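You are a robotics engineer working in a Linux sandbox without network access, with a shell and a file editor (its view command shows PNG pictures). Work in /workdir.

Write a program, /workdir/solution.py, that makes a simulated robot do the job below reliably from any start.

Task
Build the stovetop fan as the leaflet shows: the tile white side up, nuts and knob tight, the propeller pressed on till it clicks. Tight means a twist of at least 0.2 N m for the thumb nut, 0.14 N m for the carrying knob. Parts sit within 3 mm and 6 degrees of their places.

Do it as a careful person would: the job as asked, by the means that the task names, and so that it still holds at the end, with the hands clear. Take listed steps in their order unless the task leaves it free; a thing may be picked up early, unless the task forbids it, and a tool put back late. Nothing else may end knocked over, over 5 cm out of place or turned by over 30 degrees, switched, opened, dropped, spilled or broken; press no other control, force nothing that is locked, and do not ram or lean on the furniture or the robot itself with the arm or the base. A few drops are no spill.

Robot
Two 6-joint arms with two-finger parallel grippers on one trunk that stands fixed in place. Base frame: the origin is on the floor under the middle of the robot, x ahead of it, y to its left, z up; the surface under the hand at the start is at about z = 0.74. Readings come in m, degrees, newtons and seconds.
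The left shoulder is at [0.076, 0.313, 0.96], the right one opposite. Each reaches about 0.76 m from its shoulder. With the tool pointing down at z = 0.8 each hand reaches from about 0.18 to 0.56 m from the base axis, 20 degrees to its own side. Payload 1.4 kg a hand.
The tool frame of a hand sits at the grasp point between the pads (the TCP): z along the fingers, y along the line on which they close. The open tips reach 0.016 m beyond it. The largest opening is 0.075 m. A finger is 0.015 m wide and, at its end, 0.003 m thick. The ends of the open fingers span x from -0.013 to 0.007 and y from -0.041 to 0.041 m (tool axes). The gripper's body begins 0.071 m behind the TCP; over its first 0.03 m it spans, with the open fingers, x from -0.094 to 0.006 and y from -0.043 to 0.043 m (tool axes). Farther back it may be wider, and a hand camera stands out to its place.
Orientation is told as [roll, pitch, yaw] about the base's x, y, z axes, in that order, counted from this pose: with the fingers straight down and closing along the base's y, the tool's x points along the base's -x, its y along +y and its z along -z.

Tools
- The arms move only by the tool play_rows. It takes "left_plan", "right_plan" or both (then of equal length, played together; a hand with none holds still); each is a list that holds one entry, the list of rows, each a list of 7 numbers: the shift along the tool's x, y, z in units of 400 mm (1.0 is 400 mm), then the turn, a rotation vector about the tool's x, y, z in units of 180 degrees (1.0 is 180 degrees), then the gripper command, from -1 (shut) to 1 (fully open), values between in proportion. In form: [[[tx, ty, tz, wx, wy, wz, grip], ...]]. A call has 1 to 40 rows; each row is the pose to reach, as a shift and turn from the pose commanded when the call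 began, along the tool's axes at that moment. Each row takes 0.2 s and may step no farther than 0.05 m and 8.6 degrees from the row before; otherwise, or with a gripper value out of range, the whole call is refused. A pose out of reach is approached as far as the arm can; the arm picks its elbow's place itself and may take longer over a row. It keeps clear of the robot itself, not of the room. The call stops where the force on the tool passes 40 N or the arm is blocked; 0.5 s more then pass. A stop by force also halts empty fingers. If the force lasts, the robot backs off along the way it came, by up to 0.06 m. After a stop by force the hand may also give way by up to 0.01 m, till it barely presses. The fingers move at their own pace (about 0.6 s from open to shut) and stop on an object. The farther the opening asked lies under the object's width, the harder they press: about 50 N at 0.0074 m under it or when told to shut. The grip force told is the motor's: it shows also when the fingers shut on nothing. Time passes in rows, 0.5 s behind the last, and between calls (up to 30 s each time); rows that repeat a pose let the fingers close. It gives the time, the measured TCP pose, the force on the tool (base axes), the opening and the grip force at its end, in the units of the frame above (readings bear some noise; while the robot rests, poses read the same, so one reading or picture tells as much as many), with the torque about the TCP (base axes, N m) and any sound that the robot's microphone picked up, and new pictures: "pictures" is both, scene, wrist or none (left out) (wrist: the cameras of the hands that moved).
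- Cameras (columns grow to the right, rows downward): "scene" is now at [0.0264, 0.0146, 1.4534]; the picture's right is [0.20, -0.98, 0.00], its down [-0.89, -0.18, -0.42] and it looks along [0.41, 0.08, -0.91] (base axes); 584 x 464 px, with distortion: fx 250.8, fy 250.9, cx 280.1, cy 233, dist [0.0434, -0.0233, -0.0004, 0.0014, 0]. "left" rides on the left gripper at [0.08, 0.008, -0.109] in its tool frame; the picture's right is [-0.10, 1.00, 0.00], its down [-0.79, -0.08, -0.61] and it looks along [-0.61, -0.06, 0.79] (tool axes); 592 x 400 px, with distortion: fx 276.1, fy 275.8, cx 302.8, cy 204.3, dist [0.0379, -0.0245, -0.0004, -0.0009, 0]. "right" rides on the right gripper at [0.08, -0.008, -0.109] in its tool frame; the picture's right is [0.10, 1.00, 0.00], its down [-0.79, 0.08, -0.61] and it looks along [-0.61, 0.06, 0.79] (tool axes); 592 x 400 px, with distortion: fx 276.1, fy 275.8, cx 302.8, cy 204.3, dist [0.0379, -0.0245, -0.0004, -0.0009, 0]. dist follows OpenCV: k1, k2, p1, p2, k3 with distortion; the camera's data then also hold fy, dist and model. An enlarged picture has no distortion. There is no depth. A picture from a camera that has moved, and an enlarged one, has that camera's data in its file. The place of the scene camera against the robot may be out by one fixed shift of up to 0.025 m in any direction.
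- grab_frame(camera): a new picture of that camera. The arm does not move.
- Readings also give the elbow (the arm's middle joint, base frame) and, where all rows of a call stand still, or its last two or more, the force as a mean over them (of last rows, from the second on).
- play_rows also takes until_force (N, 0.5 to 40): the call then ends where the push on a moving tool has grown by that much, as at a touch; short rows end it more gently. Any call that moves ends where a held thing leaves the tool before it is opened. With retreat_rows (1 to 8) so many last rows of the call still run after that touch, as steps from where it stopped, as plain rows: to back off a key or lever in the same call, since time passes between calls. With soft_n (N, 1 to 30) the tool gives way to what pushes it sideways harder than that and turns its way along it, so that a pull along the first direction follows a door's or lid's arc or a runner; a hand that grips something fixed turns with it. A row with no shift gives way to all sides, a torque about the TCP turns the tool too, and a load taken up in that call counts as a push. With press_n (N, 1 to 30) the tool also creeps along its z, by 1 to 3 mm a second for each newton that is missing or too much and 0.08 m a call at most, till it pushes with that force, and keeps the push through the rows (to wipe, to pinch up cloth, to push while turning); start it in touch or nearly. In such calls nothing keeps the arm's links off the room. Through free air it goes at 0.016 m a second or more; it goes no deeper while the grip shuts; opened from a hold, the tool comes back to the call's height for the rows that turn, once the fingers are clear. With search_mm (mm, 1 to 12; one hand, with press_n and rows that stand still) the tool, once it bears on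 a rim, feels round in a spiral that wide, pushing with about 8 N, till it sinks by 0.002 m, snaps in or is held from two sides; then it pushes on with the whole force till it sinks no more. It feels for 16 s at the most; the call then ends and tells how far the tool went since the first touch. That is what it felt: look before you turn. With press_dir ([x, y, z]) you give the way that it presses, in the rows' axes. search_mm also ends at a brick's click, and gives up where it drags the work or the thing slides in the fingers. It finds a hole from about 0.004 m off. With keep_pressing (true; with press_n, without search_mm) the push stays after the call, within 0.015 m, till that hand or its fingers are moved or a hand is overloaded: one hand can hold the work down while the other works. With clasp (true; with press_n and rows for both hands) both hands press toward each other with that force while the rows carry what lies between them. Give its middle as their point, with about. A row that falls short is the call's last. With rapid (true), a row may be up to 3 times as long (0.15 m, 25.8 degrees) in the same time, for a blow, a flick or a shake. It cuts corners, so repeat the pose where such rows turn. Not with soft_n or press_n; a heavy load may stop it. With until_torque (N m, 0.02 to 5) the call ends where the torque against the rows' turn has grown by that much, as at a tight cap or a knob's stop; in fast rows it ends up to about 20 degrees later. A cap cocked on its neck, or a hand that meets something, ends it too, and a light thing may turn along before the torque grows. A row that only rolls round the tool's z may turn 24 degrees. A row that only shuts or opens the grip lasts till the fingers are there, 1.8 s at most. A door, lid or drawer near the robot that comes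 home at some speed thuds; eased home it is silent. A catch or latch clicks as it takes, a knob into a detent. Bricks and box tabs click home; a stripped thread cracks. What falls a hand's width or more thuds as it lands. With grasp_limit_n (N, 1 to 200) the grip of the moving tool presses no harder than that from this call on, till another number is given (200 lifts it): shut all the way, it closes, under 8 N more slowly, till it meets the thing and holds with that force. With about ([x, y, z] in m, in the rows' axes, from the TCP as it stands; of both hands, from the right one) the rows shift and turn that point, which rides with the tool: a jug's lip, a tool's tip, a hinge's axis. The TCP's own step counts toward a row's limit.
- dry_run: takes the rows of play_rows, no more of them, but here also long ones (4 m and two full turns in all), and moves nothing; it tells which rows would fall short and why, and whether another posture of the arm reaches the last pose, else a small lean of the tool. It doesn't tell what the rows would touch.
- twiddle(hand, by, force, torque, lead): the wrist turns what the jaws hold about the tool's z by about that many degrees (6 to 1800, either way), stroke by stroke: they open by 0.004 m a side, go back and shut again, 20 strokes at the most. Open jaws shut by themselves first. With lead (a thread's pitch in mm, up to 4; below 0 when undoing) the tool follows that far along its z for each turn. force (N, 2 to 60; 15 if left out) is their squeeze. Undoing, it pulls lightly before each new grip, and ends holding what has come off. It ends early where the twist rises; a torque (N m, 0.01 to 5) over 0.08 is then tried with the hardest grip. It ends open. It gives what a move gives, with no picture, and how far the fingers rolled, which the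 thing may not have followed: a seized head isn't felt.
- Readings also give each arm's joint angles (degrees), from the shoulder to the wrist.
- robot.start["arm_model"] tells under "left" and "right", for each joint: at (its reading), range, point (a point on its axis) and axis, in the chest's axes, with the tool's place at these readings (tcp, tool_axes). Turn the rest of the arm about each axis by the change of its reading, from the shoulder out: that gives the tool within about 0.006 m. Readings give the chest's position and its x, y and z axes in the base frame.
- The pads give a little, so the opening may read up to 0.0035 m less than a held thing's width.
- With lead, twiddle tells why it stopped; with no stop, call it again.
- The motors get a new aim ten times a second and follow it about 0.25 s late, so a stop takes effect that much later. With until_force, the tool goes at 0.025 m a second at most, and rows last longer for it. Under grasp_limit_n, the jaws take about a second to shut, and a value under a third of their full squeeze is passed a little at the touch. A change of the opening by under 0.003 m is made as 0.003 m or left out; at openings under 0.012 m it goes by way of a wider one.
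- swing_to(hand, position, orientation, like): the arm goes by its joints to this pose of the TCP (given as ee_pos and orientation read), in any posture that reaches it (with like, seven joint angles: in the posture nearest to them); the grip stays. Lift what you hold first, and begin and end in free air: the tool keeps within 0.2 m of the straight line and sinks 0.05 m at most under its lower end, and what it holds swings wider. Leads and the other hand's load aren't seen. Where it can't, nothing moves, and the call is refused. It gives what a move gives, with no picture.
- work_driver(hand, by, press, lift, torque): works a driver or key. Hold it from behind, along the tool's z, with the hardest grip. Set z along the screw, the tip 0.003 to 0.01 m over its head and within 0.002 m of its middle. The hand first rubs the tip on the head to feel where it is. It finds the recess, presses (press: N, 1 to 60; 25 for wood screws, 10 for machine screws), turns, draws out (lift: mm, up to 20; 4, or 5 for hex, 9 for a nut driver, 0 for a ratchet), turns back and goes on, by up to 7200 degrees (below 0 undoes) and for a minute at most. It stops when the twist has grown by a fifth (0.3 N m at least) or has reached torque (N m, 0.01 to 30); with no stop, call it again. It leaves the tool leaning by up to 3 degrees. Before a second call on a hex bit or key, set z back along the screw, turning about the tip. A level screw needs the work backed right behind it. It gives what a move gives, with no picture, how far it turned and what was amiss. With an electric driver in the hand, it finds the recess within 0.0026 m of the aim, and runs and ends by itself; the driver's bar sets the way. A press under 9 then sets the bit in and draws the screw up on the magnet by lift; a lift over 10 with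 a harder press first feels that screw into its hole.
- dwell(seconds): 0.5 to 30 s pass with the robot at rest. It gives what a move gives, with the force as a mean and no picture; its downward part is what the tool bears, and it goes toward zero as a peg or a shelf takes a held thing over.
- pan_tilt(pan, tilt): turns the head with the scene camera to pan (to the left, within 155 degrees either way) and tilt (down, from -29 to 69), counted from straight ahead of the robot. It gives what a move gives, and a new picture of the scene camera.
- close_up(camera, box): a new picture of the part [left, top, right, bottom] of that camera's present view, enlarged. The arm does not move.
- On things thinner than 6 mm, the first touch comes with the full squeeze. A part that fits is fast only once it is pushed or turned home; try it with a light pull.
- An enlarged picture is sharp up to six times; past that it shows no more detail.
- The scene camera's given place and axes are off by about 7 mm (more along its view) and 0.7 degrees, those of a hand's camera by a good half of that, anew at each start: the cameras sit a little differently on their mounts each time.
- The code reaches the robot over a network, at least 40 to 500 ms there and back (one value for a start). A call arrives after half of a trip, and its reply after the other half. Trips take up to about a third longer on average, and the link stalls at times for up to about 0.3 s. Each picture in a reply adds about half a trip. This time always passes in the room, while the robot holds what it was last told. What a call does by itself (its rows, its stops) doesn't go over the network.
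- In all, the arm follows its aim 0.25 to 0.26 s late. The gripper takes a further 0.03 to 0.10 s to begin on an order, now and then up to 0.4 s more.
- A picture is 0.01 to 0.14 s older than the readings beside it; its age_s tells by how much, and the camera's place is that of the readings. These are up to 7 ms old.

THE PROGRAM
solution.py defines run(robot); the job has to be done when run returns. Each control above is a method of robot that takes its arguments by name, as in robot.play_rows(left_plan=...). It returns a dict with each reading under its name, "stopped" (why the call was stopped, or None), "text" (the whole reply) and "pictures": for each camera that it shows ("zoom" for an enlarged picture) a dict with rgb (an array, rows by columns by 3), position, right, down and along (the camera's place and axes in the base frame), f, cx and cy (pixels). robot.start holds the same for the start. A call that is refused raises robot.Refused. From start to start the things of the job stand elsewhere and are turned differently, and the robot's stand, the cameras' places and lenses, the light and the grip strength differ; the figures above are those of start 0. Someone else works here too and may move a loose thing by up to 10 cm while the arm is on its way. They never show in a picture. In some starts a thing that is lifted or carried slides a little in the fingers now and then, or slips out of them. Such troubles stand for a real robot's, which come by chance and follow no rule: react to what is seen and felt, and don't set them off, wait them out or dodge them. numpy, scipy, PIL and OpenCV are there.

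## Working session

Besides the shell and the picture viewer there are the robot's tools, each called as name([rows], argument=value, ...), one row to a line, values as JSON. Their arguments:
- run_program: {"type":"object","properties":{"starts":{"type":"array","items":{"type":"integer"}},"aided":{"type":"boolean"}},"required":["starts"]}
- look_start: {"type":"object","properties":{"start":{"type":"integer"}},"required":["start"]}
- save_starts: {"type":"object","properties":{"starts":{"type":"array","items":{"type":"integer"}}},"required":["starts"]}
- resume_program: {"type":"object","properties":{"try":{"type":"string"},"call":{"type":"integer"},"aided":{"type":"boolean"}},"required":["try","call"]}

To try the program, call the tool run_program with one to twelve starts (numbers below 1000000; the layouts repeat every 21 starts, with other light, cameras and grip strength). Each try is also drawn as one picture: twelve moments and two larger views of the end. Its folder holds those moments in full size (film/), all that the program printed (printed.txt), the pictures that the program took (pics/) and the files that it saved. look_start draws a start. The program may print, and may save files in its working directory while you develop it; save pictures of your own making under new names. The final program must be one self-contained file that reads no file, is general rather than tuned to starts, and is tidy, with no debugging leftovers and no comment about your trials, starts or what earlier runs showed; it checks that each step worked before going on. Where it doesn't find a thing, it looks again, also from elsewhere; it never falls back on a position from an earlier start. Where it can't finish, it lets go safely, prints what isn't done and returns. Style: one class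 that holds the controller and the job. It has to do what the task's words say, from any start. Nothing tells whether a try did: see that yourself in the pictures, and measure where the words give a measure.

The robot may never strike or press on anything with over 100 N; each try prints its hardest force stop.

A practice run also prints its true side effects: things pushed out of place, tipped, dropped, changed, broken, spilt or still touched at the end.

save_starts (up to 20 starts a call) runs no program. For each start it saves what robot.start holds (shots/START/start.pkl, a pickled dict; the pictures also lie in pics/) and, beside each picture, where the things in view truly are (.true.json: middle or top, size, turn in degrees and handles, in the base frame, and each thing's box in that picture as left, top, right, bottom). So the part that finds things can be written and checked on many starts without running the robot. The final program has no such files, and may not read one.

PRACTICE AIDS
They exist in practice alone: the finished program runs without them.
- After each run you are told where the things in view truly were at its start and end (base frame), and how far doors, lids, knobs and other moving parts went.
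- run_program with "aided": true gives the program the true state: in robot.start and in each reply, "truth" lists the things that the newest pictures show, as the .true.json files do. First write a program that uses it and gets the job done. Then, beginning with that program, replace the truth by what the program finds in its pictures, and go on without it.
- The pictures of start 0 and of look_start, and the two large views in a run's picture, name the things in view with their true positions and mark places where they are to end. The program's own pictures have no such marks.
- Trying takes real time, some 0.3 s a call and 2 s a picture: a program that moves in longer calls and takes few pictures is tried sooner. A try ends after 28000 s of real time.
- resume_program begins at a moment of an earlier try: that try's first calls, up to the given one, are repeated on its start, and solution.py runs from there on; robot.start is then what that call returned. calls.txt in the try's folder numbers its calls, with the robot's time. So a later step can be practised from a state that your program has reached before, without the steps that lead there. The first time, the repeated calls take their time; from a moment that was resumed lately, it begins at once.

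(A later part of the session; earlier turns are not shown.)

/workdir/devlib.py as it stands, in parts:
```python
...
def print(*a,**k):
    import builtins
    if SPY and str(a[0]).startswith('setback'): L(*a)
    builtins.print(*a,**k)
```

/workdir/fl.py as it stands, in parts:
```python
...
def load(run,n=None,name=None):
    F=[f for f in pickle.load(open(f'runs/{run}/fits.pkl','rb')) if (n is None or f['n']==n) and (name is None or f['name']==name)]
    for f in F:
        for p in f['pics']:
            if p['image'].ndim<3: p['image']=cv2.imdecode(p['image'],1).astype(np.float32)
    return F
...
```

```bash
cd /workdir && cat src/m_handling.py src/n_fitting.py src/o_screwing.py src/p_job.py
```

```text
    # ------------------------------------------------------------ picking up and putting down

    def efforts(self, part, pose, ways, spare, opening):
        """For those ways to grip the part that have room at this pose, how awkward they are."""
        on_fan = [self.foot] if pose[2, 3] > TABLE + 4 else []
        obstacles, balls, rated = self.obstacles([part, *on_fan], 7), gripper_balls(opening), {}
        near = pack([planes for shape, place in [(part.shape, pose), *[(fan.shape, fan.pose) for fan in on_fan]]
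                     for planes in moved(shape, place)["solids"]])
        for way in ways:
            arm, hold = self.arms[way.side], pose @ grasp(part.kind, way)
            q = self.joints(arm, hold)
            margin = joint_margin(q)
            if margin > spare and joint_margin(self.joints(arm, backed(hold))) > 1:
                placed = arm_balls(arm.side, q + arm.offsets, balls)
                if clearance(placed, obstacles) > 1.5 and clearance(placed, near) > 1.5:
                    rated[way] = abs(way.tilt) + 2 * max(0, 20 - margin) + abs(q[5]) / 8 + abs(q[4] - 90) / 8
        return rated

    def usable(self, part, pose, ways, spare=4, choice=25, opening=None):
        """Those ways to grip the part that have room at this pose, the easiest first."""
        rated = self.efforts(part, pose, ways, spare, opening or part.kind.opening)
        return [way for way in sorted(rated, key=rated.get) if rated[way] < min(rated.values()) + choice]

    def ways(self, part, tilts=TILTS, sides=SIDES):
        return [Way(side, azimuth, tilt) for side in sides for azimuth in part.kind.azimuths for tilt in tilts]

    def in_site(self, part, pose):
        """Whether the part would be in the way of the fan, or of the hand in front of it."""
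        x, y, _ = apply(inv(SITES[self.front.side]) @ pose, part.shape["point"][::8]).T
        return bool(np.any((np.abs(x) < 100) & (y > -230) & (y < 95)))

    def is_vacant(self, part, pose):
        """Whether the part can stand at this pose, clear of the other parts and of the building site."""
        points = apply(pose, part.shape["point"][::8])[:, :2]
        if part is not self.foot and self.in_site(part, pose):
            return False
        others = [apply(other.pose, other.shape["point"][::8])[:, :2] for other in self.parts
                  if other is not part and other.pose is not None and other.hand is None]
        return all(cdist(points, other).min() > 35 for other in others)

    def plan_hop(self, part, is_goal, ways=None):
        """A way to grip the part and a place to put it, from which it can be gripped as wanted, or at
        least more easily than now."""
        for spare in (4, 0):
            ways = ways or self.usable(part, resting(part.pose), self.ways(part), spare)
        ways = [way for side in SIDES for way in [way for way in ways if way.side == side][:4]]
        spots = sorted(SPOTS, key=lambda spot: np.linalg.norm(spot - part.pose[:2, 3]))
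        best = (-np.inf, None, None)
        for spot, way in itertools.product(spots, ways):
            outward = heading(spot - shoulder(way.side)[:2]) - way.azimuth
            for swing in (0, -20, 20, -40, 40, -60, 60, -80, 80):
                pose = standing(*spot, outward + swing)
                if self.is_vacant(part, pose) and self.usable(part, pose, [way], 8):
                    if is_goal(pose):
                        return way, pose
                    score = self.random.random() * 30 - np.linalg.norm(spot - [400, 0]) / 5 + abs(swing) / 4
                    best = max(best, (score, way, pose), key=lambda choice: choice[0])
        if best[1] is None:
            raise Setback(f"no hand can take the {part.name}")
        return best[1:]

    def fetch(self, part, wanted):
        """Gets the part into a hand in one of the wanted ways, with regrips on the table as needed."""
        if part.pose is None:
            raise Setback(f"the {part.name} is not to be seen")
        for _ in range(5):
            ways = self.usable(part, resting(part.pose), wanted, 8)
            if ways:
                self.pick(part, ways[0])
                return ways[0]
            way, pose = self.plan_hop(part, lambda pose: self.usable(part, pose, wanted, 14))
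            self.pick(part, way)
            self.put(part, pose)
        raise Setback(f"the {part.name} does not come to lie as needed")

    def pick(self, part, way):
        arm, kind = self.arms[way.side], part.kind
        hold = grasp(kind, way)
        self.park(self.other(arm))
        self.grip(arm, kind.opening)
        self.travel(arm, shift(z=15) @ backed(part.pose @ hold))
        if not self.sight(part, arm.side, 22):
            raise Setback(f"the {part.name} is not where it was")
        self.slide(arm, backed(upright(part.pose) @ hold))
        if not self.sight(part, arm.side, 6):
            raise Setback(f"the {part.name} has gone")
        self.slide(arm, upright(part.pose) @ hold, free=False)
        for attempt in range(8):
            if not self.sight(part, arm.side, 3):
                raise Setback(f"the {part.name} is not between the fingers")
            goal = upright(part.pose) @ hold
            miss = (apply(goal, kind.pad) - apply(self.tool(arm), kind.pad)) * [1, 1, 2]
            if np.linalg.norm(miss) < 1.8 + attempt / 5 + kind.size / 100:
                break
            self.nudge(arm, goal, kind.pad, np.diag([1, 1, 2, .7, .7, .7]), False)
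        self.grip(arm, 0)
        part.in_hand, part.hold = centred(inv(self.tool(arm)) @ upright(part.pose), hold), hold
        part.hand, part.way, part.clarity, arm.load = arm, way, .8, part
        self.inspect(arm)
        arm.bare_sag, arm.moves = arm.sag, np.full(6, 0 if kind.size > 50 else 2)
        self.slide(arm, shift(z=40) @ self.tool(arm) @ shift(z=-10))
        self.inspect(arm)

    def inspect(self, arm, picture=None):
        """Checks that the hand holds its part, and finds how it sits between the fingers."""
        part = arm.load
        if not -5 < arm.width - part.kind.width < 2.5:
            raise Setback(f"the fingers do not hold the {part.name}")
        picture = picture or self.zoom(arm.side, apply(self.tool(arm) @ part.in_hand, part.shape["point"]), 6)
        pad = self.tool(arm) @ shift(*part.kind.pad)
        pose, expected = self.tool(arm) @ part.in_hand, self.tool(arm) @ centred(part.in_hand, part.hold)
        known = ([picture], leeway([4, .4, 4, .7, 4, 1], inv(pose) @ pad), self.blockers([part]))
        found, quality = fit_pose(part.shape, pose, *known, 1, expected)
        if quality < part.clarity - .1:
            guesses = [pad @ turn(Y, angle) @ inv(pad) @ pose for angle in range(-20, 21, 5)]
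            other, merit = max(fit_pose(part.shape, pose, *known, 3, expected), search_pose(part.shape, guesses, *known),
                               key=lambda fit: fit[1])
            if merit > quality + .04:
                found, quality = other, merit
        if quality < SEEN:
            raise Setback(f"the {part.name} does not show between the fingers")
        part.in_hand, part.clarity = inv(self.tool(arm)) @ found, quality

    def put(self, part, pose):
        """Stands the held part on the table."""
        arm = part.hand
        self.travel(arm, shift(z=30) @ pose @ inv(part.in_hand))
        self.inspect(arm)
        self.slide(arm, shift(z=6) @ pose @ inv(part.in_hand))
        self.slide(arm, shift(z=-4) @ pose @ inv(part.in_hand), .1, False)
        self.release(arm, part.kind.opening)
        part.pose = upright(part.pose, TABLE)
        self.withdraw(arm)
        if not self.sight(part, arm.side, 10):
            raise Setback(f"the {part.name} does not stand where it was put")

    def release(self, arm, opening):
        part = arm.load
        part.pose, part.hand, arm.load = self.tool(arm) @ part.in_hand, None, None
        arm.sag = arm.bare_sag
        self.send(arm, [arm.q - arm.sag] * 2)
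        self.grip(arm, opening)

    def withdraw(self, arm):
        self.slide(arm, backed(self.tool(arm)))

    def choose_roles(self):
        """The fan will face that arm for which the foot needs no regrip, and which has its parts nearer."""
        def bother(side):
            wanted = self.usable(self.foot, SITES[side], self.ways(self.foot), 8, 100)
            across = [part.pose[1, 3] * SIDES[side] < 0 for part in self.parts
                      if part.name in ("thermometer", "motor", "propeller") and part.pose is not None]
            return sum(across) + 4 * (not self.usable(self.foot, self.foot.pose, wanted, 8))

        self.front = self.arms[min(SIDES, key=bother)]
        self.rear = self.other(self.front)

    def set_up_foot(self):
        """Clears the building site and stands the foot on it."""
        site = SITES[self.front.side]
        for part in self.parts[1:]:
            if part.pose is not None and self.in_site(part, part.pose):
                way, pose = self.plan_hop(part, lambda pose: True)
                self.pick(part, way)
                self.put(part, pose)
        self.fetch(self.foot, self.usable(self.foot, site, self.ways(self.foot), 8, 100))
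        self.put(self.foot, site)
        self.foot.fitted = True
    # ------------------------------------------------------------ fitting parts to the fan

    def look_at_fan(self, arm, point, reach=4, margin=36):
        """Finds the fan with the hand's camera, most exactly round this point of it."""
        fan = self.foot
        pictures = [self.zoom(arm.side, apply(fan.pose, fan.shape["point"]), reach + 3),
                    self.zoom(arm.side, apply(fan.pose, [point]), margin)]
        stiffness, blockers = leeway([20, 20, 5, 1, 1, 5]), self.blockers([fan])
        pose, quality = fit_pose(fan.shape, fan.pose, pictures, stiffness, blockers, min(reach, 4))
        if quality < SEEN or reach > 4:
            guesses = [fan.pose @ turn(Z, yaw) for yaw in range(-9, 10, 3)]
            pose, quality = search_pose(fan.shape, guesses, pictures, stiffness, blockers, 20)
        if quality < SEEN:
            raise Setback("the fan does not show")
        fan.pose = pose
        return pictures[1]

    def watch(self, arm, seat, reach=4):
        """Looks at the fan and at the held part. Gives the part's pose as seen from its seat."""
        part = arm.load
        point = apply(inv(self.foot.pose) @ self.tool(arm) @ part.in_hand, part.kind.middle * [1, 1, 0])
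        picture = self.look_at_fan(arm, point, reach)
        self.inspect(arm, picture if part.kind.size < 50 else None)
        return inv(self.foot.pose @ seat) @ self.tool(arm) @ part.in_hand

    def hand_for(self, arm, seat):
        """The tool's pose that has the held part at this place on the fan; a round part keeps its turn."""
        part, goal = arm.load, self.foot.pose @ seat
        yaw = heading((inv(goal) @ self.tool(arm) @ part.in_hand)[:3, 0])
        return goal @ turn(Z, yaw - wrap(yaw, part.kind.period or 1e-3)) @ inv(part.in_hand)

    def stroke(self, arm):
        """How the held part's underside moves for a degree of the shoulder, which alone lowers it most surely."""
        point = arm.load.in_hand[:3, 3]
        return self.tool(arm)[:3, :3] @ jacobian(arm.side, arm.q + arm.offsets, point)[:3, 1]

    def line_up(self, arm, entry, exact):
        """Brings the held part just over the entry, so that a stroke of the shoulder takes it in."""
        for attempt in range(16):
            self.watch(arm, entry)
            slope = self.stroke(arm) / self.stroke(arm)[2]
            goal, point = shift(*slope * 4) @ self.hand_for(arm, entry), arm.load.in_hand[:3, 3]
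            weights = np.diag([1, 1, .2, .5, .5, arm.load.kind.size / 100 if arm.load.kind.period else .05])
            weights[:2, 2] = -slope[:2]
            now = self.tool(arm) @ shift(*point)
            error = weights @ np.kron(np.eye(2), now[:3, :3]) @ to_twist(inv(now) @ goal @ shift(*point))
            if np.hypot(*error[:2]) < exact * (1 + attempt / 10) and np.abs(error[2:]).max() < .55 + attempt / 30:
                return
            self.nudge(arm, goal, point, weights)
        raise Setback(f"the {arm.load.name} does not come to rest over its place")

    def descend(self, arm, entry, depth, exact):
        """Lines the held part up over the entry and lowers it by the shoulder. Gives how deep it got."""
        self.slide(arm, shift(z=8) @ self.hand_for(arm, entry))
        self.line_up(arm, entry, exact)
        height = (inv(self.foot.pose @ entry) @ self.tool(arm) @ arm.load.in_hand)[2, 3]
        self.follow(arm, [arm.q + np.eye(6)[1] * (height + depth + 4) / -self.stroke(arm)[2]], .1, False)
        return -self.watch(arm, entry)[2, 3]

    def enter(self, arm, seat, rise, depth, exact):
        """Lowers the held part till it is that deep in what guides it to its seat."""
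        entry = seat @ shift(z=rise)
        for aside in (0, 0, 1, -1, 0, 2, -2, 0):
            sight = inv(self.foot.pose)[:3, :3] @ self.camera(arm.side)["pose"][:3, 2]
            if self.descend(arm, shift(*unit(sight * [1, 1, 0]) * aside * 2 * exact) @ entry, depth, exact) > .6 * depth:
                return
        raise Setback(f"the {arm.load.name} does not go in")

    def lean_in(self, part, seat, rise, tilts, nook=None):
        """For a seat that fits too closely for a straight drop: the part goes in with its near edge or
        corner first, is drawn into the nook there, and is then laid flat."""
        arm, half = self.bring(part, seat, rise, tilts), part.kind.width / 2
        nook = np.sign(apply(inv(self.foot.pose), shoulder(arm.side))) * [1, 1, 0] if nook is None else nook

        def cocked(off, up, angle=4.5):
            return seat @ shift(*nook * (half - off) + Z * up) @ turn(unit(np.cross(Z, nook)), angle) @ shift(*-nook * half)

        self.descend(arm, cocked(2.5, rise), rise, .9)
        for pull in range(4, 9):
            before = self.watch(arm, seat)[:3, 3] * nook
            self.slide(arm, self.hand_for(arm, cocked(-pull, -1)), .15, False)
            after = self.watch(arm, seat)[:3, 3] * nook
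            if after[:2].min() > -.5 and np.max(after - before) < .5:
                break
        self.slide(arm, self.hand_for(arm, cocked(-2, -1, 0)), .2, False)
        self.release(arm, part.kind.width + 10)
        self.withdraw(arm)
        self.confirm(arm, part, seat)

    def is_in_view(self, part, seat, eye):
        """Whether the fan leaves most of a part at this place in sight."""
        points = apply(seat, part.shape["point"][::4])
        return hidden(points, apply(inv(self.foot.pose), eye), self.foot.shape["solids"], -.5).mean() < .3

    def bring(self, part, seat, rise, tilts, sides=SIDES):
        """Fetches the part and holds it over its seat, in a way that has room there and lets the camera see it."""
        entry = seat @ shift(z=rise + 4)
        ways = [way for way in self.ways(part, tilts, sides) if self.is_in_view(
            part, entry, (self.foot.pose @ entry @ grasp(part.kind, way) @ self.arms[way.side].mount)[:3, 3])]
        wanted = {way._replace(azimuth=(way.azimuth - yaw) % 360): yaw
                  for way in self.usable(part, self.foot.pose @ seat, ways, 6, opening=part.kind.width + 8)[::-1]
                  for yaw in range(0, 360, part.kind.period or part.kind.azimuths.step)}
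        way = self.fetch(part, list(wanted))
        arm = part.hand
        self.travel(arm, self.foot.pose @ seat @ shift(z=rise + 25) @ turn(Z, wanted[way]) @ inv(part.in_hand))
        self.watch(arm, seat, 15)
        return arm

    def insert(self, part, seat, rise, tilts, exact):
        arm = self.bring(part, seat, rise, tilts)
        self.enter(arm, seat, rise, min(rise, 5), exact)
        for _ in range(4):
            if self.watch(arm, seat)[2, 3] < 1:
                break
            self.slide(arm, shift(z=-2) @ self.hand_for(arm, seat), .15, False)
        self.release(arm, part.kind.width + 10)
        self.withdraw(arm)
        self.confirm(arm, part, seat)

    def measure(self, arm, part, seat):
        """The pose of a part on the fan as seen from its seat, from two sides."""
        fan, point, views = self.foot, apply(seat, part.kind.middle), []
        for viewer, swing, tilt in [(arm, None, None), *itertools.product((arm, self.other(arm)), (0, -50, 50), (30, 10))]:
            tool = self.tool(arm) if swing is None else self.viewpoint(viewer, apply(fan.pose, point), swing, tilt, 170)
            if tool is None or not self.is_in_view(part, seat, (tool @ viewer.mount)[:3, 3]):
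                continue
            eye = apply(inv(fan.pose) @ tool, viewer.mount[:3, 3])
            if any(angle_between(eye - point, view["pose"][:3, 3] - point) < 35 for view in views):
                continue
            if swing is not None:
                self.travel(viewer, tool)
            picture = self.look_at_fan(viewer, point, 4 if swing is None else 15, part.kind.size / 2 + 16)
            views.append(dict(picture, pose=inv(fan.pose) @ picture["pose"]))
            if len(views) == 2:
                break
        pose, quality = fit_pose(part.shape, seat, views, leeway([3, 3, 3, 3, 3, 3]), fan.shape["solids"])
        if quality < SEEN:
            raise Setback(f"the {part.name} does not show in its place")
        return inv(seat) @ pose

    def confirm(self, arm, part, seat):
        """Checks that the part sits in its place, and counts it to the fan from now on."""
        fan = self.foot
        yaw = heading((inv(fan.pose @ seat) @ part.pose)[:3, 0])
        seat = seat @ turn(Z, yaw - wrap(yaw, part.kind.period or 1e-3))
        error = to_twist(self.measure(arm, part, seat))
        part.pose = fan.pose @ seat @ from_twist(error)
        if np.linalg.norm(error[:3]) > 2.5 or np.hypot(*error[3:5]) > 4:
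            raise Setback(f"the {part.name} does not sit in its place")
        fan.shape = union(fan.shape, moved(part.shape, seat @ standing(*error[[0, 1, 5]], 0)))
        self.parts = [other for other in self.parts if other is not part]
    # ------------------------------------------------------------ nuts and knob

    def sweep(self, arm, part, seat):
        """The tool's poses on the fan along the longest stroke in which it has room to turn the part on."""
        best = []
        for tilt in (0, 10):
            ways = [Way(arm.side, azimuth % 360, tilt) for azimuth in range(720, 0, -5)]
            free = self.efforts(part, self.foot.pose @ seat, set(ways), 3, part.kind.width + 8)
            for _, run in itertools.groupby(ways, lambda way: way in free and free[way] - tilt < 30):
                run = list(run)
                if run[0] in free and free[run[0]] - tilt < 30:
                    best = max(best, run[max(0, len(run) // 2 - 12):][:25], key=len)
        if len(best) < 5:
            raise Setback(f"there is no room to turn the {part.name}")
        return [seat @ grasp(part.kind, way) for way in best]

    def steady(self, arm, sweep):
        """Presses the foot to the table with shut fingers, clear of the other hand's sweep."""
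        fan, balls, best = self.foot, gripper_balls(0), (0, None)
        swept = [planes for tool in sweep[::2] for planes in moved(gripper_shape(40), fan.pose @ tool)["solids"]]
        obstacles, near = self.obstacles([fan], 7), pack(moved(fan.shape, fan.pose)["solids"][1:] + swept)
        for spot, azimuth, tilt in itertools.product(RESTS, range(0, 360, 15), (30, 35, 40, 45)):
            tool = shift(*spot) @ pointing(azimuth, tilt) @ shift(*-TIP)
            q = self.joints(arm, fan.pose @ tool)
            if joint_margin(q) > 8 and abs(q[4] - 90) < 25:
                placed = arm_balls(arm.side, q + arm.offsets, balls)
                room = min(clearance(placed, near), 3 * clearance(placed, obstacles))
                best = max(best, (room - abs(q[4] - 90) / 10, tool), key=lambda choice: choice[0])
        if best[1] is None:
            raise Setback("there is no room to hold the foot")
        self.grip(arm, 0)
        self.travel(arm, shift(z=25) @ fan.pose @ best[1])
        self.look_at_fan(arm, apply(best[1], TIP), 15)
        self.slide(arm, shift(z=5) @ fan.pose @ best[1])
        self.look_at_fan(arm, apply(best[1], TIP))
        self.slide(arm, shift(z=-3) @ fan.pose @ best[1], .1, False)
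        self.send(arm, np.linspace(arm.aim, self.push(arm, arm.q, -10 * Z, TIP), 10)[1:])

    def relax(self, arm):
        self.send(arm, np.linspace(arm.aim, arm.q - arm.sag, 10)[1:])
        self.withdraw(arm)

    def twist(self, arm):
        """The torque with which the tool turns something on."""
        return -arm.torque @ self.tool(arm)[:3, 2]

    def run_down(self, arm, part, sweep):
        """Turns the part, stroke by stroke, till it stops and slips in a light grip."""
        wide, light = part.kind.width + 8, part.kind.width - 2.5
        for stroke in range(800 // len(sweep)):
            path = [self.joints(arm, self.foot.pose @ tool) for tool in sweep]
            back = self.lead(arm, path[::-1], 1)
            forth = self.lead(arm, path[1:], 1, path[0], back[-1])
            aims = [arm.aim, *back, back[-1], back[-1], *forth]
            if self.send(arm, aims, [wide] * (len(back) + 2) + [light] * (len(forth) + 1)):
                raise Setback(f"the {arm.side} arm was stopped")
            yield stroke
    # ------------------------------------------------------------ the job

    def choose(self, name):
        """The loose part of that name that lies on the fan already, or else nearest to it."""
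        return min((part for part in self.parts if part.name == name),
                   key=lambda part: np.inf if part.pose is None else np.linalg.norm((part.pose - self.foot.pose)[:2, 3]))

    def free_hands(self):
        """Puts down what the hands hold, and draws them back."""
        for arm in self.arms.values():
            part = arm.load
            if part is not None and arm.width < part.kind.width - 5:
                part.pose, part.hand, arm.load = None, None, None
            if arm.load is None:
                self.send(arm, np.linspace(arm.aim, arm.q - arm.sag, 10)[1:])
                self.grip(arm, min(OPEN, arm.width + 8))
                self.withdraw(arm)
        for arm in self.arms.values():
            if arm.load is not None:
                self.slide(arm, shift(z=35) @ self.tool(arm))
                self.put(arm.load, self.plan_hop(arm.load, lambda pose: True, [arm.load.way])[1])

    def attempt(self, task):
        """Does a task; after a setback, frees the hands, looks round and tries again."""
        for attempt in range(6):
            try:
                if attempt:
                    self.free_hands()
                    self.survey()
                return task()
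            except Setback as setback:
                print(f"setback: {setback}")
        raise Setback("it did not work in six attempts")
```

```bash
cd /workdir && cat devlib.py dev_a.py dev_b.py mk.sh ed.py fl.py lg mock.py
```

```text
import pickle,os
np.set_printoptions(precision=2,suppress=True,linewidth=200)
def truth_pose(t):
    n=t['name'].split()[-1]; c=np.array(t['centre'])*1000
    return standing(c[0],c[1],t['yaw'])@shift(*{'foot':(0,18.5,0),'block':(0,3.5,0),'motor':(0,21.5,0)}.get(n,(0,0,0)))
def small(p): return {k:(np.clip(np.rint(v),0,255).astype(np.uint8) if k=='image' else v) for k,v in p.items() if isinstance(k,str)}
def draw(pic,shape,pose,blockers=(),g=.7,a=None):
    if a is None: a=np.ascontiguousarray((255*(np.clip(pic['image'][:,:,::-1],0,255)/255.)**g).astype(np.uint8))
    e=visible_edges(shape,pose,pic,blockers)
    if len(e['index']):
      e['spread']=np.hypot(.6,.15*e['scale']);e['offset'],e['merit']=edge_candidates(pic,e,4);gap,tr=match_edges(e,e['pixel'],e['spread'])
      for u,t in zip(e['pixel'],tr): cv2.circle(a,tuple(np.rint(u*16).astype(int)),12,(0,255,0) if t>.4 else (0,0,255),-1,cv2.LINE_AA,4)
    return a
class Spy:
    """wraps the robot: counts calls, logs"""
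    def __init__(s,robot,n=0): s._r=robot;s.n=n;s.start=robot.start;s.Refused=robot.Refused;s.t=0;s.truth=None;s.log=open('log.txt','w',buffering=1)
    def __getattr__(s,name):
        f=getattr(s._r,name)
        def g(**k):
            s.n+=1;r=f(**k);s.t=r.get('time',s.t);s.last=r
            if r.get('truth'): s.truth=r['truth']
            if r.get('stopped') or name in('twiddle',) or 'press_n' in k or r.get('sound') or r.get('sounds'): L(name,{a:b for a,b in k.items() if 'plan' not in a},'->',' | '.join(l for l in r['text'].split('\n') if not l.startswith(('left_','right_','chest','head','time','left joints','right joints')))[:600])
            return r
        return g
SPY=None
def L(*a):
    print(f'[{SPY.n} {SPY.t:.0f}s]',*a,file=SPY.log)
_search,_fit=search_pose,fit_pose
def named(shape): return next((n for n,k in KINDS.items() if len(k.shape['point'])==len(shape['point']) and len(k.shape['solids'])==len(shape['solids'])),'fan' if len(shape['point'])>300 else 'fing')
DEPTH=[0];FITS=[]
def record(shape,pictures,blockers,pose,q,guess):
    d=to_twist(inv(guess)@pose);L(f'  fit {named(shape)} q={q:.2f} at',pose[:3,3],f'yaw {heading(pose[:3,0]):.1f} tilt {angle_between(pose[:3,2],Z):.1f} d',d)
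    os.makedirs('fits',exist_ok=True)
    for i,p in enumerate(pictures): cv2.imwrite(f'fits/{SPY.n:04d}_{named(shape)}{i}.jpg',draw(p,shape,pose,blockers),[1,88])
    FITS.append(dict(n=SPY.n,name=named(shape),pose=pose,q=q,blockers=blockers,guess=guess,pics=[dict(small(p),image=cv2.imencode('.png',small(p)['image'])[1]) for p in pictures]))
def search_pose(shape,guesses,pictures,stiffness,blockers=(),*a,**k):
    DEPTH[0]+=1;pose,q=_search(shape,guesses,pictures,stiffness,blockers,*a,**k);DEPTH[0]-=1
    record(shape,pictures,blockers,pose,q,guesses[len(guesses)//2]);return pose,q
def fit_pose(shape,pose0,pictures,stiffness,blockers=(),*a,**k):
    pose,q=_fit(shape,pose0,pictures,stiffness,blockers,*a,**k)
    if not DEPTH[0]: record(shape,pictures,blockers,pose,q,pose0)
    return pose,q
_follow=FanBuilder.follow
def follow(s,arm,path,*a,**k):
    q0=arm.q;r=_follow(s,arm,path,*a,**k);e=arm.q-path[-1]
    L(f'    mv {arm.side[0]} {arm.load.name if arm.load else ""} d',np.round(path[-1]-q0,1),'err',e,'mm',np.round((forward(arm.side,arm.q)-forward(arm.side,path[-1]))[:3,3],1),'F',arm.force,'sag',np.round(arm.sag,1));return r
FanBuilder.follow=follow
_watch=FanBuilder.watch
def watch(s,arm,seat,*a,**k):
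    r=_watch(s,arm,seat,*a,**k);L('WATCH',arm.load.name,r[:3,3],'tilt',np.round(np.degrees(r[:2,2]),1),f'yaw {heading(r[:3,0]):.1f} w {arm.width:.1f} q {arm.load.clarity:.2f}');return r
FanBuilder.watch=watch
def part(b,name): return next(p for p in b.parts if p.name==name)
def begin(robot,ck=None):
    global SPY
    SPY=Spy(robot)
    if ck is None: return FanBuilder(SPY)
    b=FanBuilder.__new__(FanBuilder);d=pickle.load(open('/workdir/runs/'+ck,'rb'));SPY.n=d.pop('_n');b.__dict__.update(d);b.robot=SPY
    for p in b.parts:
        p.kind=KINDS[p.name]
        if p is not b.foot or len(b.parts)==11: p.shape=p.kind.shape
    for a in b.arms.values():
        if not hasattr(a,'sag'): a.sag=np.zeros(6);a.moves=np.full(6,2)
    return b
def save(b,name):
    d={k:v for k,v in b.__dict__.items() if k!='robot'};d['_n']=SPY.n;pickle.dump(d,open(f'{name}.pkl','wb'));L('checkpoint',name);print('ck',name,SPY.n,end='; ')
def guarded(f):
    def run(robot):
        import traceback
        try: f(robot)
        except Exception as e: L(traceback.format_exc());print('EXC',repr(e)[:200])
        pickle.dump(FITS,open('fits.pkl','wb'));pickle.dump(KD,open('kd.pkl','wb'))
    return run
def stereo(b,arms,t,guess,tag=''):
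    pics=[];keep=b.foot.pose
    for a in arms:
        b.foot.pose=keep
        p=b.look_at_fan(a,guess[:3,3],15 if not hasattr(a,'seen') else 4);a.seen=1
        pics.append(dict(p,pose=keep@inv(b.foot.pose)@p['pose']))
    b.foot.pose=keep
    P,q=fit_pose(t.shape,keep@guess,pics,leeway([5,5,5,5,5,5]),b.blockers([t]),3)
    R=inv(keep)@P;L('STEREO',tag,R[:3,3],'tilt',np.round(np.degrees(R[:2,2]),1),f'yaw {heading(R[:3,0]):.1f} q {q:.2f}');return R
def snap(b,o,pt,r=22):
    pic=b.zoom(o.side,apply(b.foot.pose,[pt]),r);cv2.imwrite(f'side{SPY.n:04d}.png',(255*(pic['image'][::-1,::-1,::-1].clip(0,255)/255)**.7).astype(np.uint8))
_send=FanBuilder.send;KD=[]
def send(s,arm,aims,*a,**k):
    r=_send(s,arm,aims,*a,**k);KD.append((SPY.n,arm.side,arm.aim,arm.q,arm.force,arm.torque,arm.load.name if arm.load else '',SPY.last.get(arm.side+'_grasp_force'),arm.width));return r
FanBuilder.send=send
_measure=FanBuilder.measure
def measure(s,arm,p,seat):
    r=_measure(s,arm,p,seat);L('MEASURE',p.name,to_twist(r));return r
FanBuilder.measure=measure
_pick=FanBuilder.pick
def pick(s,p,way):
    L('PICK',p.name,tuple(way),p.pose[:2,3]);return _pick(s,p,way)
FanBuilder.pick=pick
def print(*a,**k):
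    import builtins
    if SPY and str(a[0]).startswith('setback'): L(*a)
    builtins.print(*a,**k)
@guarded
def run(robot):
    b=begin(robot)
    for arm in b.arms.values(): b.find_mount(arm)
    b.cameras['scene']=make_picture(b.call('pan_tilt',pan=0,tilt=55)['pictures']['scene'])
    b.survey();b.calibrate();b.survey()
    L([a.offsets for a in b.arms.values()],to_twist(b.head_error))
    for p in b.parts: L(p.name,None if p.pose is None else (p.pose[:3,3],round(heading(p.pose[:3,0]))))
    save(b,'cal')
@guarded
def run(robot):
    b=begin(robot,'031_start1/tile.pkl');b.note(robot.start);b.foot.fitted=True
    b.attempt(lambda:b.insert(b.choose('spacer'),shift(60,0,74),29,(0,10,20),.35))
    b.attempt(lambda:b.insert(b.choose('spacer'),shift(-60,0,74),29,(0,10,20),.35));save(b,'spacers')
    b.attempt(lambda:b.insert(b.choose('block'),shift(0,0,84),19,(0,10),.35));save(b,'block')
#!/bin/bash
cd /workdir; python3 - "$@" <<'P'
import sys,glob
parts=[open(f).read().rstrip('\n') for f in sorted(glob.glob('src/*.py'))]
out=''
for p in parts: out+=('' if not out else '\n\n' if p.startswith('    ') else '\n\n\n')+p
open('built.py','w').write(out+'\n')
for f in sys.argv[1:]: out+='\n\n\n'+open(f).read()
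open('solution.py','w').write(out.rstrip('\n')+'\n')
P
def sub(f,a,b,c=1):
    f=f if '.' in f else next(__import__('glob').iglob(f'src/{f}_*.py'))
    s=open(f).read(); assert a in s,(f,a); open(f,'w').write(s.replace(a,b) if c==0 else s.replace(a,b,c))
def setfn(f,name,new):
    """replace the def called name (method or function) by new text"""
    import re
    f=f if '.' in f else next(__import__('glob').iglob(f'src/{f}_*.py'))
    s=open(f).read();m=re.search(r'^( *)def '+name+r'\(',s,re.M);assert m,(f,name);ind=m.group(1)
    e=re.search(r'\n+(?= {0,%d}\S)'%len(ind),s[m.end():]);end=m.end()+e.start() if e else len(s.rstrip('\n'))
    new=new.strip('\n')
    open(f,'w').write(s[:m.start()]+new+s[end:] if new else s[:m.start()].rstrip('\n')+s[end:])
import pickle
exec(open('built.py').read());exec(open('devlib.py').read().split('class Spy')[0])
def load(run,n=None,name=None):
    F=[f for f in pickle.load(open(f'runs/{run}/fits.pkl','rb')) if (n is None or f['n']==n) and (name is None or f['name']==name)]
    for f in F:
        for p in f['pics']:
            if p['image'].ndim<3: p['image']=cv2.imdecode(p['image'],1).astype(np.float32)
    return F
def show(p,g=.55,box=None,k=2):
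    a=(255*(np.clip(p['image'][:,:,::-1],0,255)/255.)**g).astype(np.uint8)
    if box: a=a[box[1]:box[3],box[0]:box[2]]
    return cv2.resize(a,None,fx=k,fy=k,interpolation=cv2.INTER_CUBIC)
#!/bin/bash
# lg RUN : log without fits and moves
grep -v "  fit\|  mv\|^    \|^  File" /workdir/runs/$1*/log.txt | cut -c1-${2:-170}
import json,glob,sys,time,traceback
exec(open('built.py').read())
np.set_printoptions(precision=1,suppress=True,linewidth=200)
def truth_pose(t):
    n=t['name'].split()[-1]; c=np.array(t['centre'])*1000
    return standing(c[0],c[1],t['yaw'])@shift(*{'foot':(0,18.5,0),'block':(0,3.5,0),'motor':(0,21.5,0)}.get(n,(0,0,0)))
def things(s): return json.load(open(glob.glob(f'shots/{s}/pics/*scene*.true.json')[0]))['things']
class Mock(FanBuilder):
    def __init__(s,start):
        s.random=np.random.default_rng(0);s.hist=[];s.rowsn=0
        s.arms={side:SimpleNamespace(side=side,offsets=np.zeros(6),opening=OPEN,width=OPEN,load=None,sag=np.zeros(6),moves=np.full(6,2)) for side in SIDES}
        for side,a in s.arms.items():
            a.aim=a.q=inverse(side,shift(170,490*SIDES[side],950)@pointing(60*SIDES[side],10));a.mount=shift(80,0,-109)@turn(Y,-37.7)@turn(Z,90)
        s.parts=[]
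        T=things(start)
        for name,kind in KINDS.items():
            for t in T:
                if t['name'].split()[-1]==name: s.parts.append(SimpleNamespace(name=name,kind=kind,shape=kind.shape,pose=truth_pose(t),hand=None,fitted=False))
        s.foot=s.parts[0];s.clutter=[]
    def send(s,arm,aims,openings=None,**o):
        arm.q=arm.aim=aims[-1];s.rowsn+=len(aims)+3
        if openings: arm.opening=arm.width=openings[-1]
    def sight(s,*a,**k): return True
    def inspect(s,arm): arm.width=arm.load.kind.width
    def pick(s,part,way): s.hist.append(f'{part.name[:3]}:{way.side[0]}{way.azimuth:.0f}/{way.tilt}');super().pick(part,way)
    def put(s,part,pose): s.hist.append(f'>({pose[0,3]:.0f},{pose[1,3]:.0f})');super().put(part,pose)
if __name__=='__main__':
  for st in map(int,sys.argv[1:]):
    b=Mock(st);t=time.time()
    try: b.set_up_foot()
    except Setback as e: b.hist.append('!!'+str(e))
    print(st,f'{time.time()-t:.0f}s {b.rowsn*.2:.0f}s',*b.hist)
```

```bash
cd /workdir && ls runs | tail -12; ls runs/032_start1; ls tmp | tail -30; ls pics | tail -20; cat models2.py; cat shots/1/pics/000_scene.true.json | python3 -c "
import json,sys
d=json.load(sys.stdin)
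for t in d['things']: print(t)
print([k for k in d])"
```

```text
021_start1
022_start1
023_start1
024_start1
025_start1
026_start1
027_start1
028_start1
029_start1
030_start1
031_start1
032_start1
calls.txt
film
film.png
fits
fits.pkl
kd.pkl
log.txt
pics
printed.txt
solution.py
spacers.pkl
O.pkl
V.pkl
V2.pkl
m.png
m2.png
m3.png
from built import *
from types import SimpleNamespace as NS
exec('def draw'+open('/workdir/models_cal.py').read().split('def draw')[1].split('def truth_pose')[0])
PAR={
'foot':dict(L=74.7,W=25.7,H=73.2,Hb=66.5,bx=64.8,by=49.9,bm=-30.2,fx=40,fy=-86.8,br=14,bh=7.3,sx=60,sr=3,sh=102,fo=24.2,fi=21.1,fh=1.5,ry=-57.8,ro=23.1,ri=20,rh=11.1),
'block':dict(L=75,W=25.9,H=6.3,hx=60,hr=3.6,fx=23.9,fy=25.9,ft=2.3,fh=87.8,bx=23.8,by=8.9,bh=91.5,sr=2.85,sh=100,px=23.3,pi=15.8,py=32.7,pb=36.1,pf=39.4,pt=69,pl=29.5),
'tile':dict(a=20,h=10,h0=9,b=20,h1=6),
'spacer':dict(r=10.96,h=9.19,ri=3.44),
'thermometer':dict(r=19,h=13,rd=17,hd=15),
'nut':dict(r=13.2,h=14,ri=3.1,h0=4,h1=13.2),
'knob':dict(r=15,h0=13,h1=26,rn=9),
'motor':dict(fx=19,ft=2,fh=15,bx=15,by=12,bz=15,bc=14,br=2.5,sr=2,sl=43,cr=5,cl=28),
'propeller':dict(r=10.5,h=25.3,rt=5,ht=30.5,z=8,pitch=18,c0=5.6,c1=11,c2=16.7,c3=19.4,c4=18.1,c5=15.5,c6=11.5,c7=6,R=80,th=1),
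}
def foot(p):
    base=rounded([(p.bx,p.by),(-p.bx,p.by),(-p.bx,p.bm),(-p.fx,p.fy),(p.fx,p.fy),(p.bx,p.bm)],p.br)
    return union(prism(base,0,p.bh,3,cue=DARK),solid(rectangle(-24,24,-15,15),8,66),solid(rectangle(-38,38,-15,15),8,16),solid(rectangle(-36,36,-15,15),56,66),
        prism(rectangle(-p.L,p.L,-p.W,p.W),p.Hb,p.H,2.5,cue=DARK),
        *[prism(circle(p.sr,x),p.H,p.sh,1.5,top=0,bottom=0,cue=LIGHT) for x in(-p.sx,p.sx)],
        rim(square(p.fo),p.H+p.fh,3,.3),rim(square(p.fi),p.H+p.fh,3,.3,hole=True),
        rim(circle(p.ro,0,p.ry),p.rh,3,.3),rim(circle(p.ri,0,p.ry),p.rh,3,.3,hole=True))
def block(p):
    xs=np.linspace(-p.fx+p.ft/2,p.fx-p.ft/2,7)
    return union(prism(rectangle(-p.L,p.L,-p.W,p.W),0,p.H,2.5,bottom=.3,sides=.3),*[rim(circle(p.hr,x),p.H,1.2,hole=True) for x in(-p.hx,p.hx)],
      prism(rectangle(-p.fx,p.fx,-p.fy,p.fy),p.H,p.fh-.3,3,top=0,bottom=0,sides=.4),
      *[rim(rectangle(x-p.ft/2,x+p.ft/2,-p.fy,p.fy),p.fh,3,.5) for x in xs],
      prism(rectangle(-p.bx,p.bx,-p.by,p.by),p.fh,p.bh,2,bottom=0,sides=0),
      prism(circle(p.sr),p.bh,p.sh,1.5,top=0,bottom=0),
      *[prism(rectangle(a,b,-p.py,-p.pl),p.pf,p.pt,2,bottom=0,cue=DARK) for a,b in((-p.px,-p.pi),(p.pi,p.px))],
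      prism(rectangle(-p.px,p.px,-p.py,-p.fy),p.pb,p.pf,2,cue=DARK))
def tile(p):
    return union(prism(square(p.a),p.h0,p.h,1.5,bottom=0,sides=0,cue=LIGHT),prism(square(p.b),0,p.h1,1.5,top=0,cue=WARM))
def spacer(p):
    return union(prism(circle(p.r),0,p.h,.9,cue=WARM),rim(circle(p.ri),p.h,.9,hole=True))
def thermometer(p):
    return union(prism(circle(p.r),0,p.h,1.5,top=0,cue=WARM),rim(circle(p.rd),p.hd,1.2,2.5,cue=LIGHT))
def nut(p):
    return union(prism(circle(p.r),p.h0,p.h1,1,cue=WARM),rim(circle(p.ri),p.h,.7,hole=True))
def knob(p):
    return union(prism(circle(p.rn),0,p.h0,1,top=0,cue=WARM),prism(circle(p.r),p.h0,p.h1,1,cue=WARM))
def motor(p):
    F=shift(0,0,15)@turn(X,90)
    return union(prism(rectangle(-p.fx,p.fx,-p.ft,0),15-p.fh,15+p.fh,1.2,top=.6,bottom=0,sides=.15),moved(rounded_box([p.bx,p.by,p.bz],p.br,1.2,WARM),shift(0,-p.bc,15)),
      moved(union(prism(circle(p.sr),p.cl,p.sl,1,bottom=0,sides=.5,top=.3),rim(circle(p.cr),p.cl,1,.5)),F))
def propeller(p):
    side=np.c_[[10,25,40,52,64,74,78,p.R],[p.c0,p.c1,p.c2,p.c3,p.c4,p.c5,p.c6,p.c7]]
    blade=moved(prism(np.r_[side*[1,-1],side[::-1]],-p.th/2,p.th/2,3,sides=0,cue=WARM),shift(z=p.z)@turn(X,p.pitch))
    blade['crease']=blade['crease']*0
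    return union(*[moved(blade,turn(Z,a)) for a in (0,90,180,270)],prism(circle(p.r),0,p.h,1,top=0,bottom=.3,cue=DARK),rim(circle(p.r),p.h,1,cue=DARK,crease=0),rim(circle(p.rt),p.ht,1,.5,cue=DARK,crease=0))
FUN=dict(foot=foot,block=block,tile=tile,spacer=spacer,thermometer=thermometer,nut=nut,knob=knob,motor=motor,propeller=propeller)
def build(n,par=None): return FUN[n](NS(**(par or PAR[n])))
PAR['thermometer']=dict(r=19,h0=1,h=12.3,rt=17.8,ht=13.9,rd=16.5,hd=14,rb=17)
def thermometer(p):
    return union(prism(circle(p.r),p.h0,p.h,1.5,top=0,cue=WARM),dict(rim(circle(p.r),p.h,1.5,1,WARM,crease=.6)),rim(circle(p.rt),p.ht,1.5,1,WARM,crease=.6),rim(circle(p.rd),p.hd,1.2,1.5,cue=LIGHT,crease=1))

def build(name,par=None): return globals()[name](NS(**(par or PAR[name])))
def thermometer(p):
    return union(prism(circle(p.r),p.h0,p.h,1.5,top=0,bottom=.5,cue=WARM),rim(circle(p.r),p.h,1.5,1,WARM,crease=.7),rim(circle(p.rd),p.hd,1.2,1.5,cue=LIGHT,crease=1))
PAR['thermometer']=dict(r=19,h0=.6,h=12.3,rd=16.5,hd=14.3)
def thermometer(p):
    return union(prism(circle(p.r),p.h0,p.h,1.5,top=0,bottom=.5,cue=WARM),rim(circle(p.r),p.h,1.5,1,WARM,crease=.7),rim(circle(p.rt),p.ht,1.5,1,WARM,crease=.7),rim(circle(p.rd),p.hd,1.2,1.5,cue=LIGHT,crease=.7),solid(circle(16),12,14))
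PAR['thermometer']=dict(r=19,h0=.4,h=12.1,rd=16.5,hd=14.3,rt=17.6,ht=13.9)
def thermometer(p):
    return lathe([(p.rb,0,1,0),(p.r,p.h0,1,.3),(p.r,p.h,1,.7),(p.rt,p.ht,1,.7),(p.rd,p.ht,.7,1),(p.rd-.02,p.hd,1,.3)],1.5,WARM)
PAR['thermometer']=dict(rb=18,r=19,h0=1,h=12.1,rd=16.5,hd=14.4,rt=17.6,ht=13.9)
def thermometer(p):
    return lathe([(p.rb,0,.5,0),(p.r,p.h0,1,0),(p.r,p.h,1,.7),(p.rt,p.ht,1,.7),(p.rd,p.ht,.7,1),(p.rd-.02,p.hd,1,0)],1.5,WARM)
PAR['thermometer']=dict(rb=18.2,r=19,h0=.8,h=12.4,rd=16.5,hd=14.6,rt=17.6,ht=14.2)
PAR['foot']=dict(L=74.7,W=25.7,H=73.4,Hb=66.3,bx=64.9,by=49.9,bm=-30,fx=40,fy=-86.8,br=14,bh=7.4,sx=60,sr=3,sh=102,fo=23.6,fi=20.6,fh=2.4,ry=-57.9,ro=23.1,ri=20.6,rh=11.8,rt=12.8,rb=7.8)
def foot(p):
    base=rounded([(p.bx,p.by),(-p.bx,p.by),(-p.bx,p.bm),(-p.fx,p.fy),(p.fx,p.fy),(p.bx,p.bm)],p.br)
    return union(prism(base,0,p.bh,3,cue=DARK),solid(rectangle(-24,24,-15,15),8,66),solid(rectangle(-38,38,-15,15),8,16),solid(rectangle(-36,36,-15,15),56,66),
        prism(rectangle(-p.L,p.L,-p.W,p.W),p.Hb,p.H,2.5,cue=DARK),
        *[prism(circle(p.sr,x),p.H,p.sh,1.5,top=0,bottom=0,cue=LIGHT) for x in(-p.sx,p.sx)],
        rim(square(p.fo),p.H+p.fh,3,.3),rim(square(p.fo),p.H,3,.3,up=-1),rim(square(p.fi),p.H+p.fh,3,.3,hole=True),
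        rim(circle(p.ro,0,p.ry),p.rh,1.5,.7,crease=1),rim(circle(p.ro,0,p.ry),p.rb,1.5,.7,up=-1),rim(circle(p.ri,0,p.ry),p.rt,1.5,.7,hole=True,crease=1))
PAR['block']=dict(L=75,W=26,H=6.2,hx=60,hr=3.4,fx=23.9,fy=25.9,ft=2.4,fh=87.7,bx=23.8,by=9,bh=91.4,sr=2.9,sh=100,px=23.4,pi=16,py=32.7,pb=36,pf=39.4,pt=69,pl=29.5,wi=19.6,wt=69)
_block=block
def block(p):
    return union(_block(p),*[prism(rectangle(a,b,-p.pl,-p.fy),p.pf,p.wt,1.5,bottom=0,sides=0,cue=DARK) for a,b in((-p.px,-p.wi),(p.wi,p.px))])
{'name': 'fan foot', 'centre': [0.314, -0.025, 0.791], 'size': [0.15, 0.137, 0.103], 'yaw': -60.0, 'tilt': 0, 'foot_top_z': [0.74, 0.843], 'box': [233, 220, 293, 284]}
{'name': 'round thermometer', 'centre': [0.57, -0.135, 0.747], 'size': [0.038, 0.038, 0.015], 'yaw': -151.0, 'tilt': 0, 'foot_top_z': [0.74, 0.755], 'box': [280, 175, 292, 186]}
{'name': 'thermo tile', 'centre': [0.479, 0.093, 0.745], 'size': [0.04, 0.04, 0.01], 'yaw': -38.0, 'tilt': 0, 'foot_top_z': [0.74, 0.75], 'box': [211, 208, 229, 224]}
{'name': 'finned block', 'centre': [0.587, 0.217, 0.79], 'size': [0.15, 0.059, 0.101], 'yaw': -105.0, 'tilt': 0, 'foot_top_z': [0.74, 0.841], 'box': [153, 169, 204, 202]}
{'name': 'fan motor', 'centre': [0.453, -0.207, 0.755], 'size': [0.038, 0.03, 0.043], 'yaw': -101.0, 'tilt': 90, 'foot_top_z': [0.74, 0.77], 'box': [310, 197, 322, 211]}
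{'name': 'insulating spacer', 'centre': [0.545, 0.029, 0.745], 'size': [0.022, 0.022, 0.01], 'yaw': 3.0, 'tilt': 0, 'foot_top_z': [0.74, 0.75], 'box': [234, 192, 241, 199]}
{'name': 'insulating spacer', 'centre': [0.477, 0.157, 0.745], 'size': [0.022, 0.022, 0.01], 'yaw': 69.0, 'tilt': 0, 'foot_top_z': [0.74, 0.75], 'box': [195, 216, 203, 224]}
{'name': 'thumb nut', 'centre': [0.508, -0.279, 0.747], 'size': [0.027, 0.027, 0.014], 'yaw': -176.0, 'tilt': 0, 'foot_top_z': [0.74, 0.754], 'box': [333, 184, 338, 192]}
{'name': 'thumb nut', 'centre': [0.381, -0.318, 0.747], 'size': [0.027, 0.027, 0.014], 'yaw': 40.0, 'tilt': 0, 'foot_top_z': [0.74, 0.754], 'box': [353, 214, 362, 224]}
{'name': 'carrying knob', 'centre': [0.672, -0.027, 0.754], 'size': [0.03, 0.03, 0.029], 'yaw': -23.0, 'tilt': 0, 'foot_top_z': [0.74, 0.769], 'box': [245, 155, 254, 165]}
{'name': 'propeller', 'centre': [0.539, -0.455, 0.755], 'size': [0.16, 0.16, 0.031], 'yaw': 47.0, 'tilt': 0, 'foot_top_z': [0.74, 0.771], 'box': [369, 154, 407, 189]}
['time_s', 'things']
```

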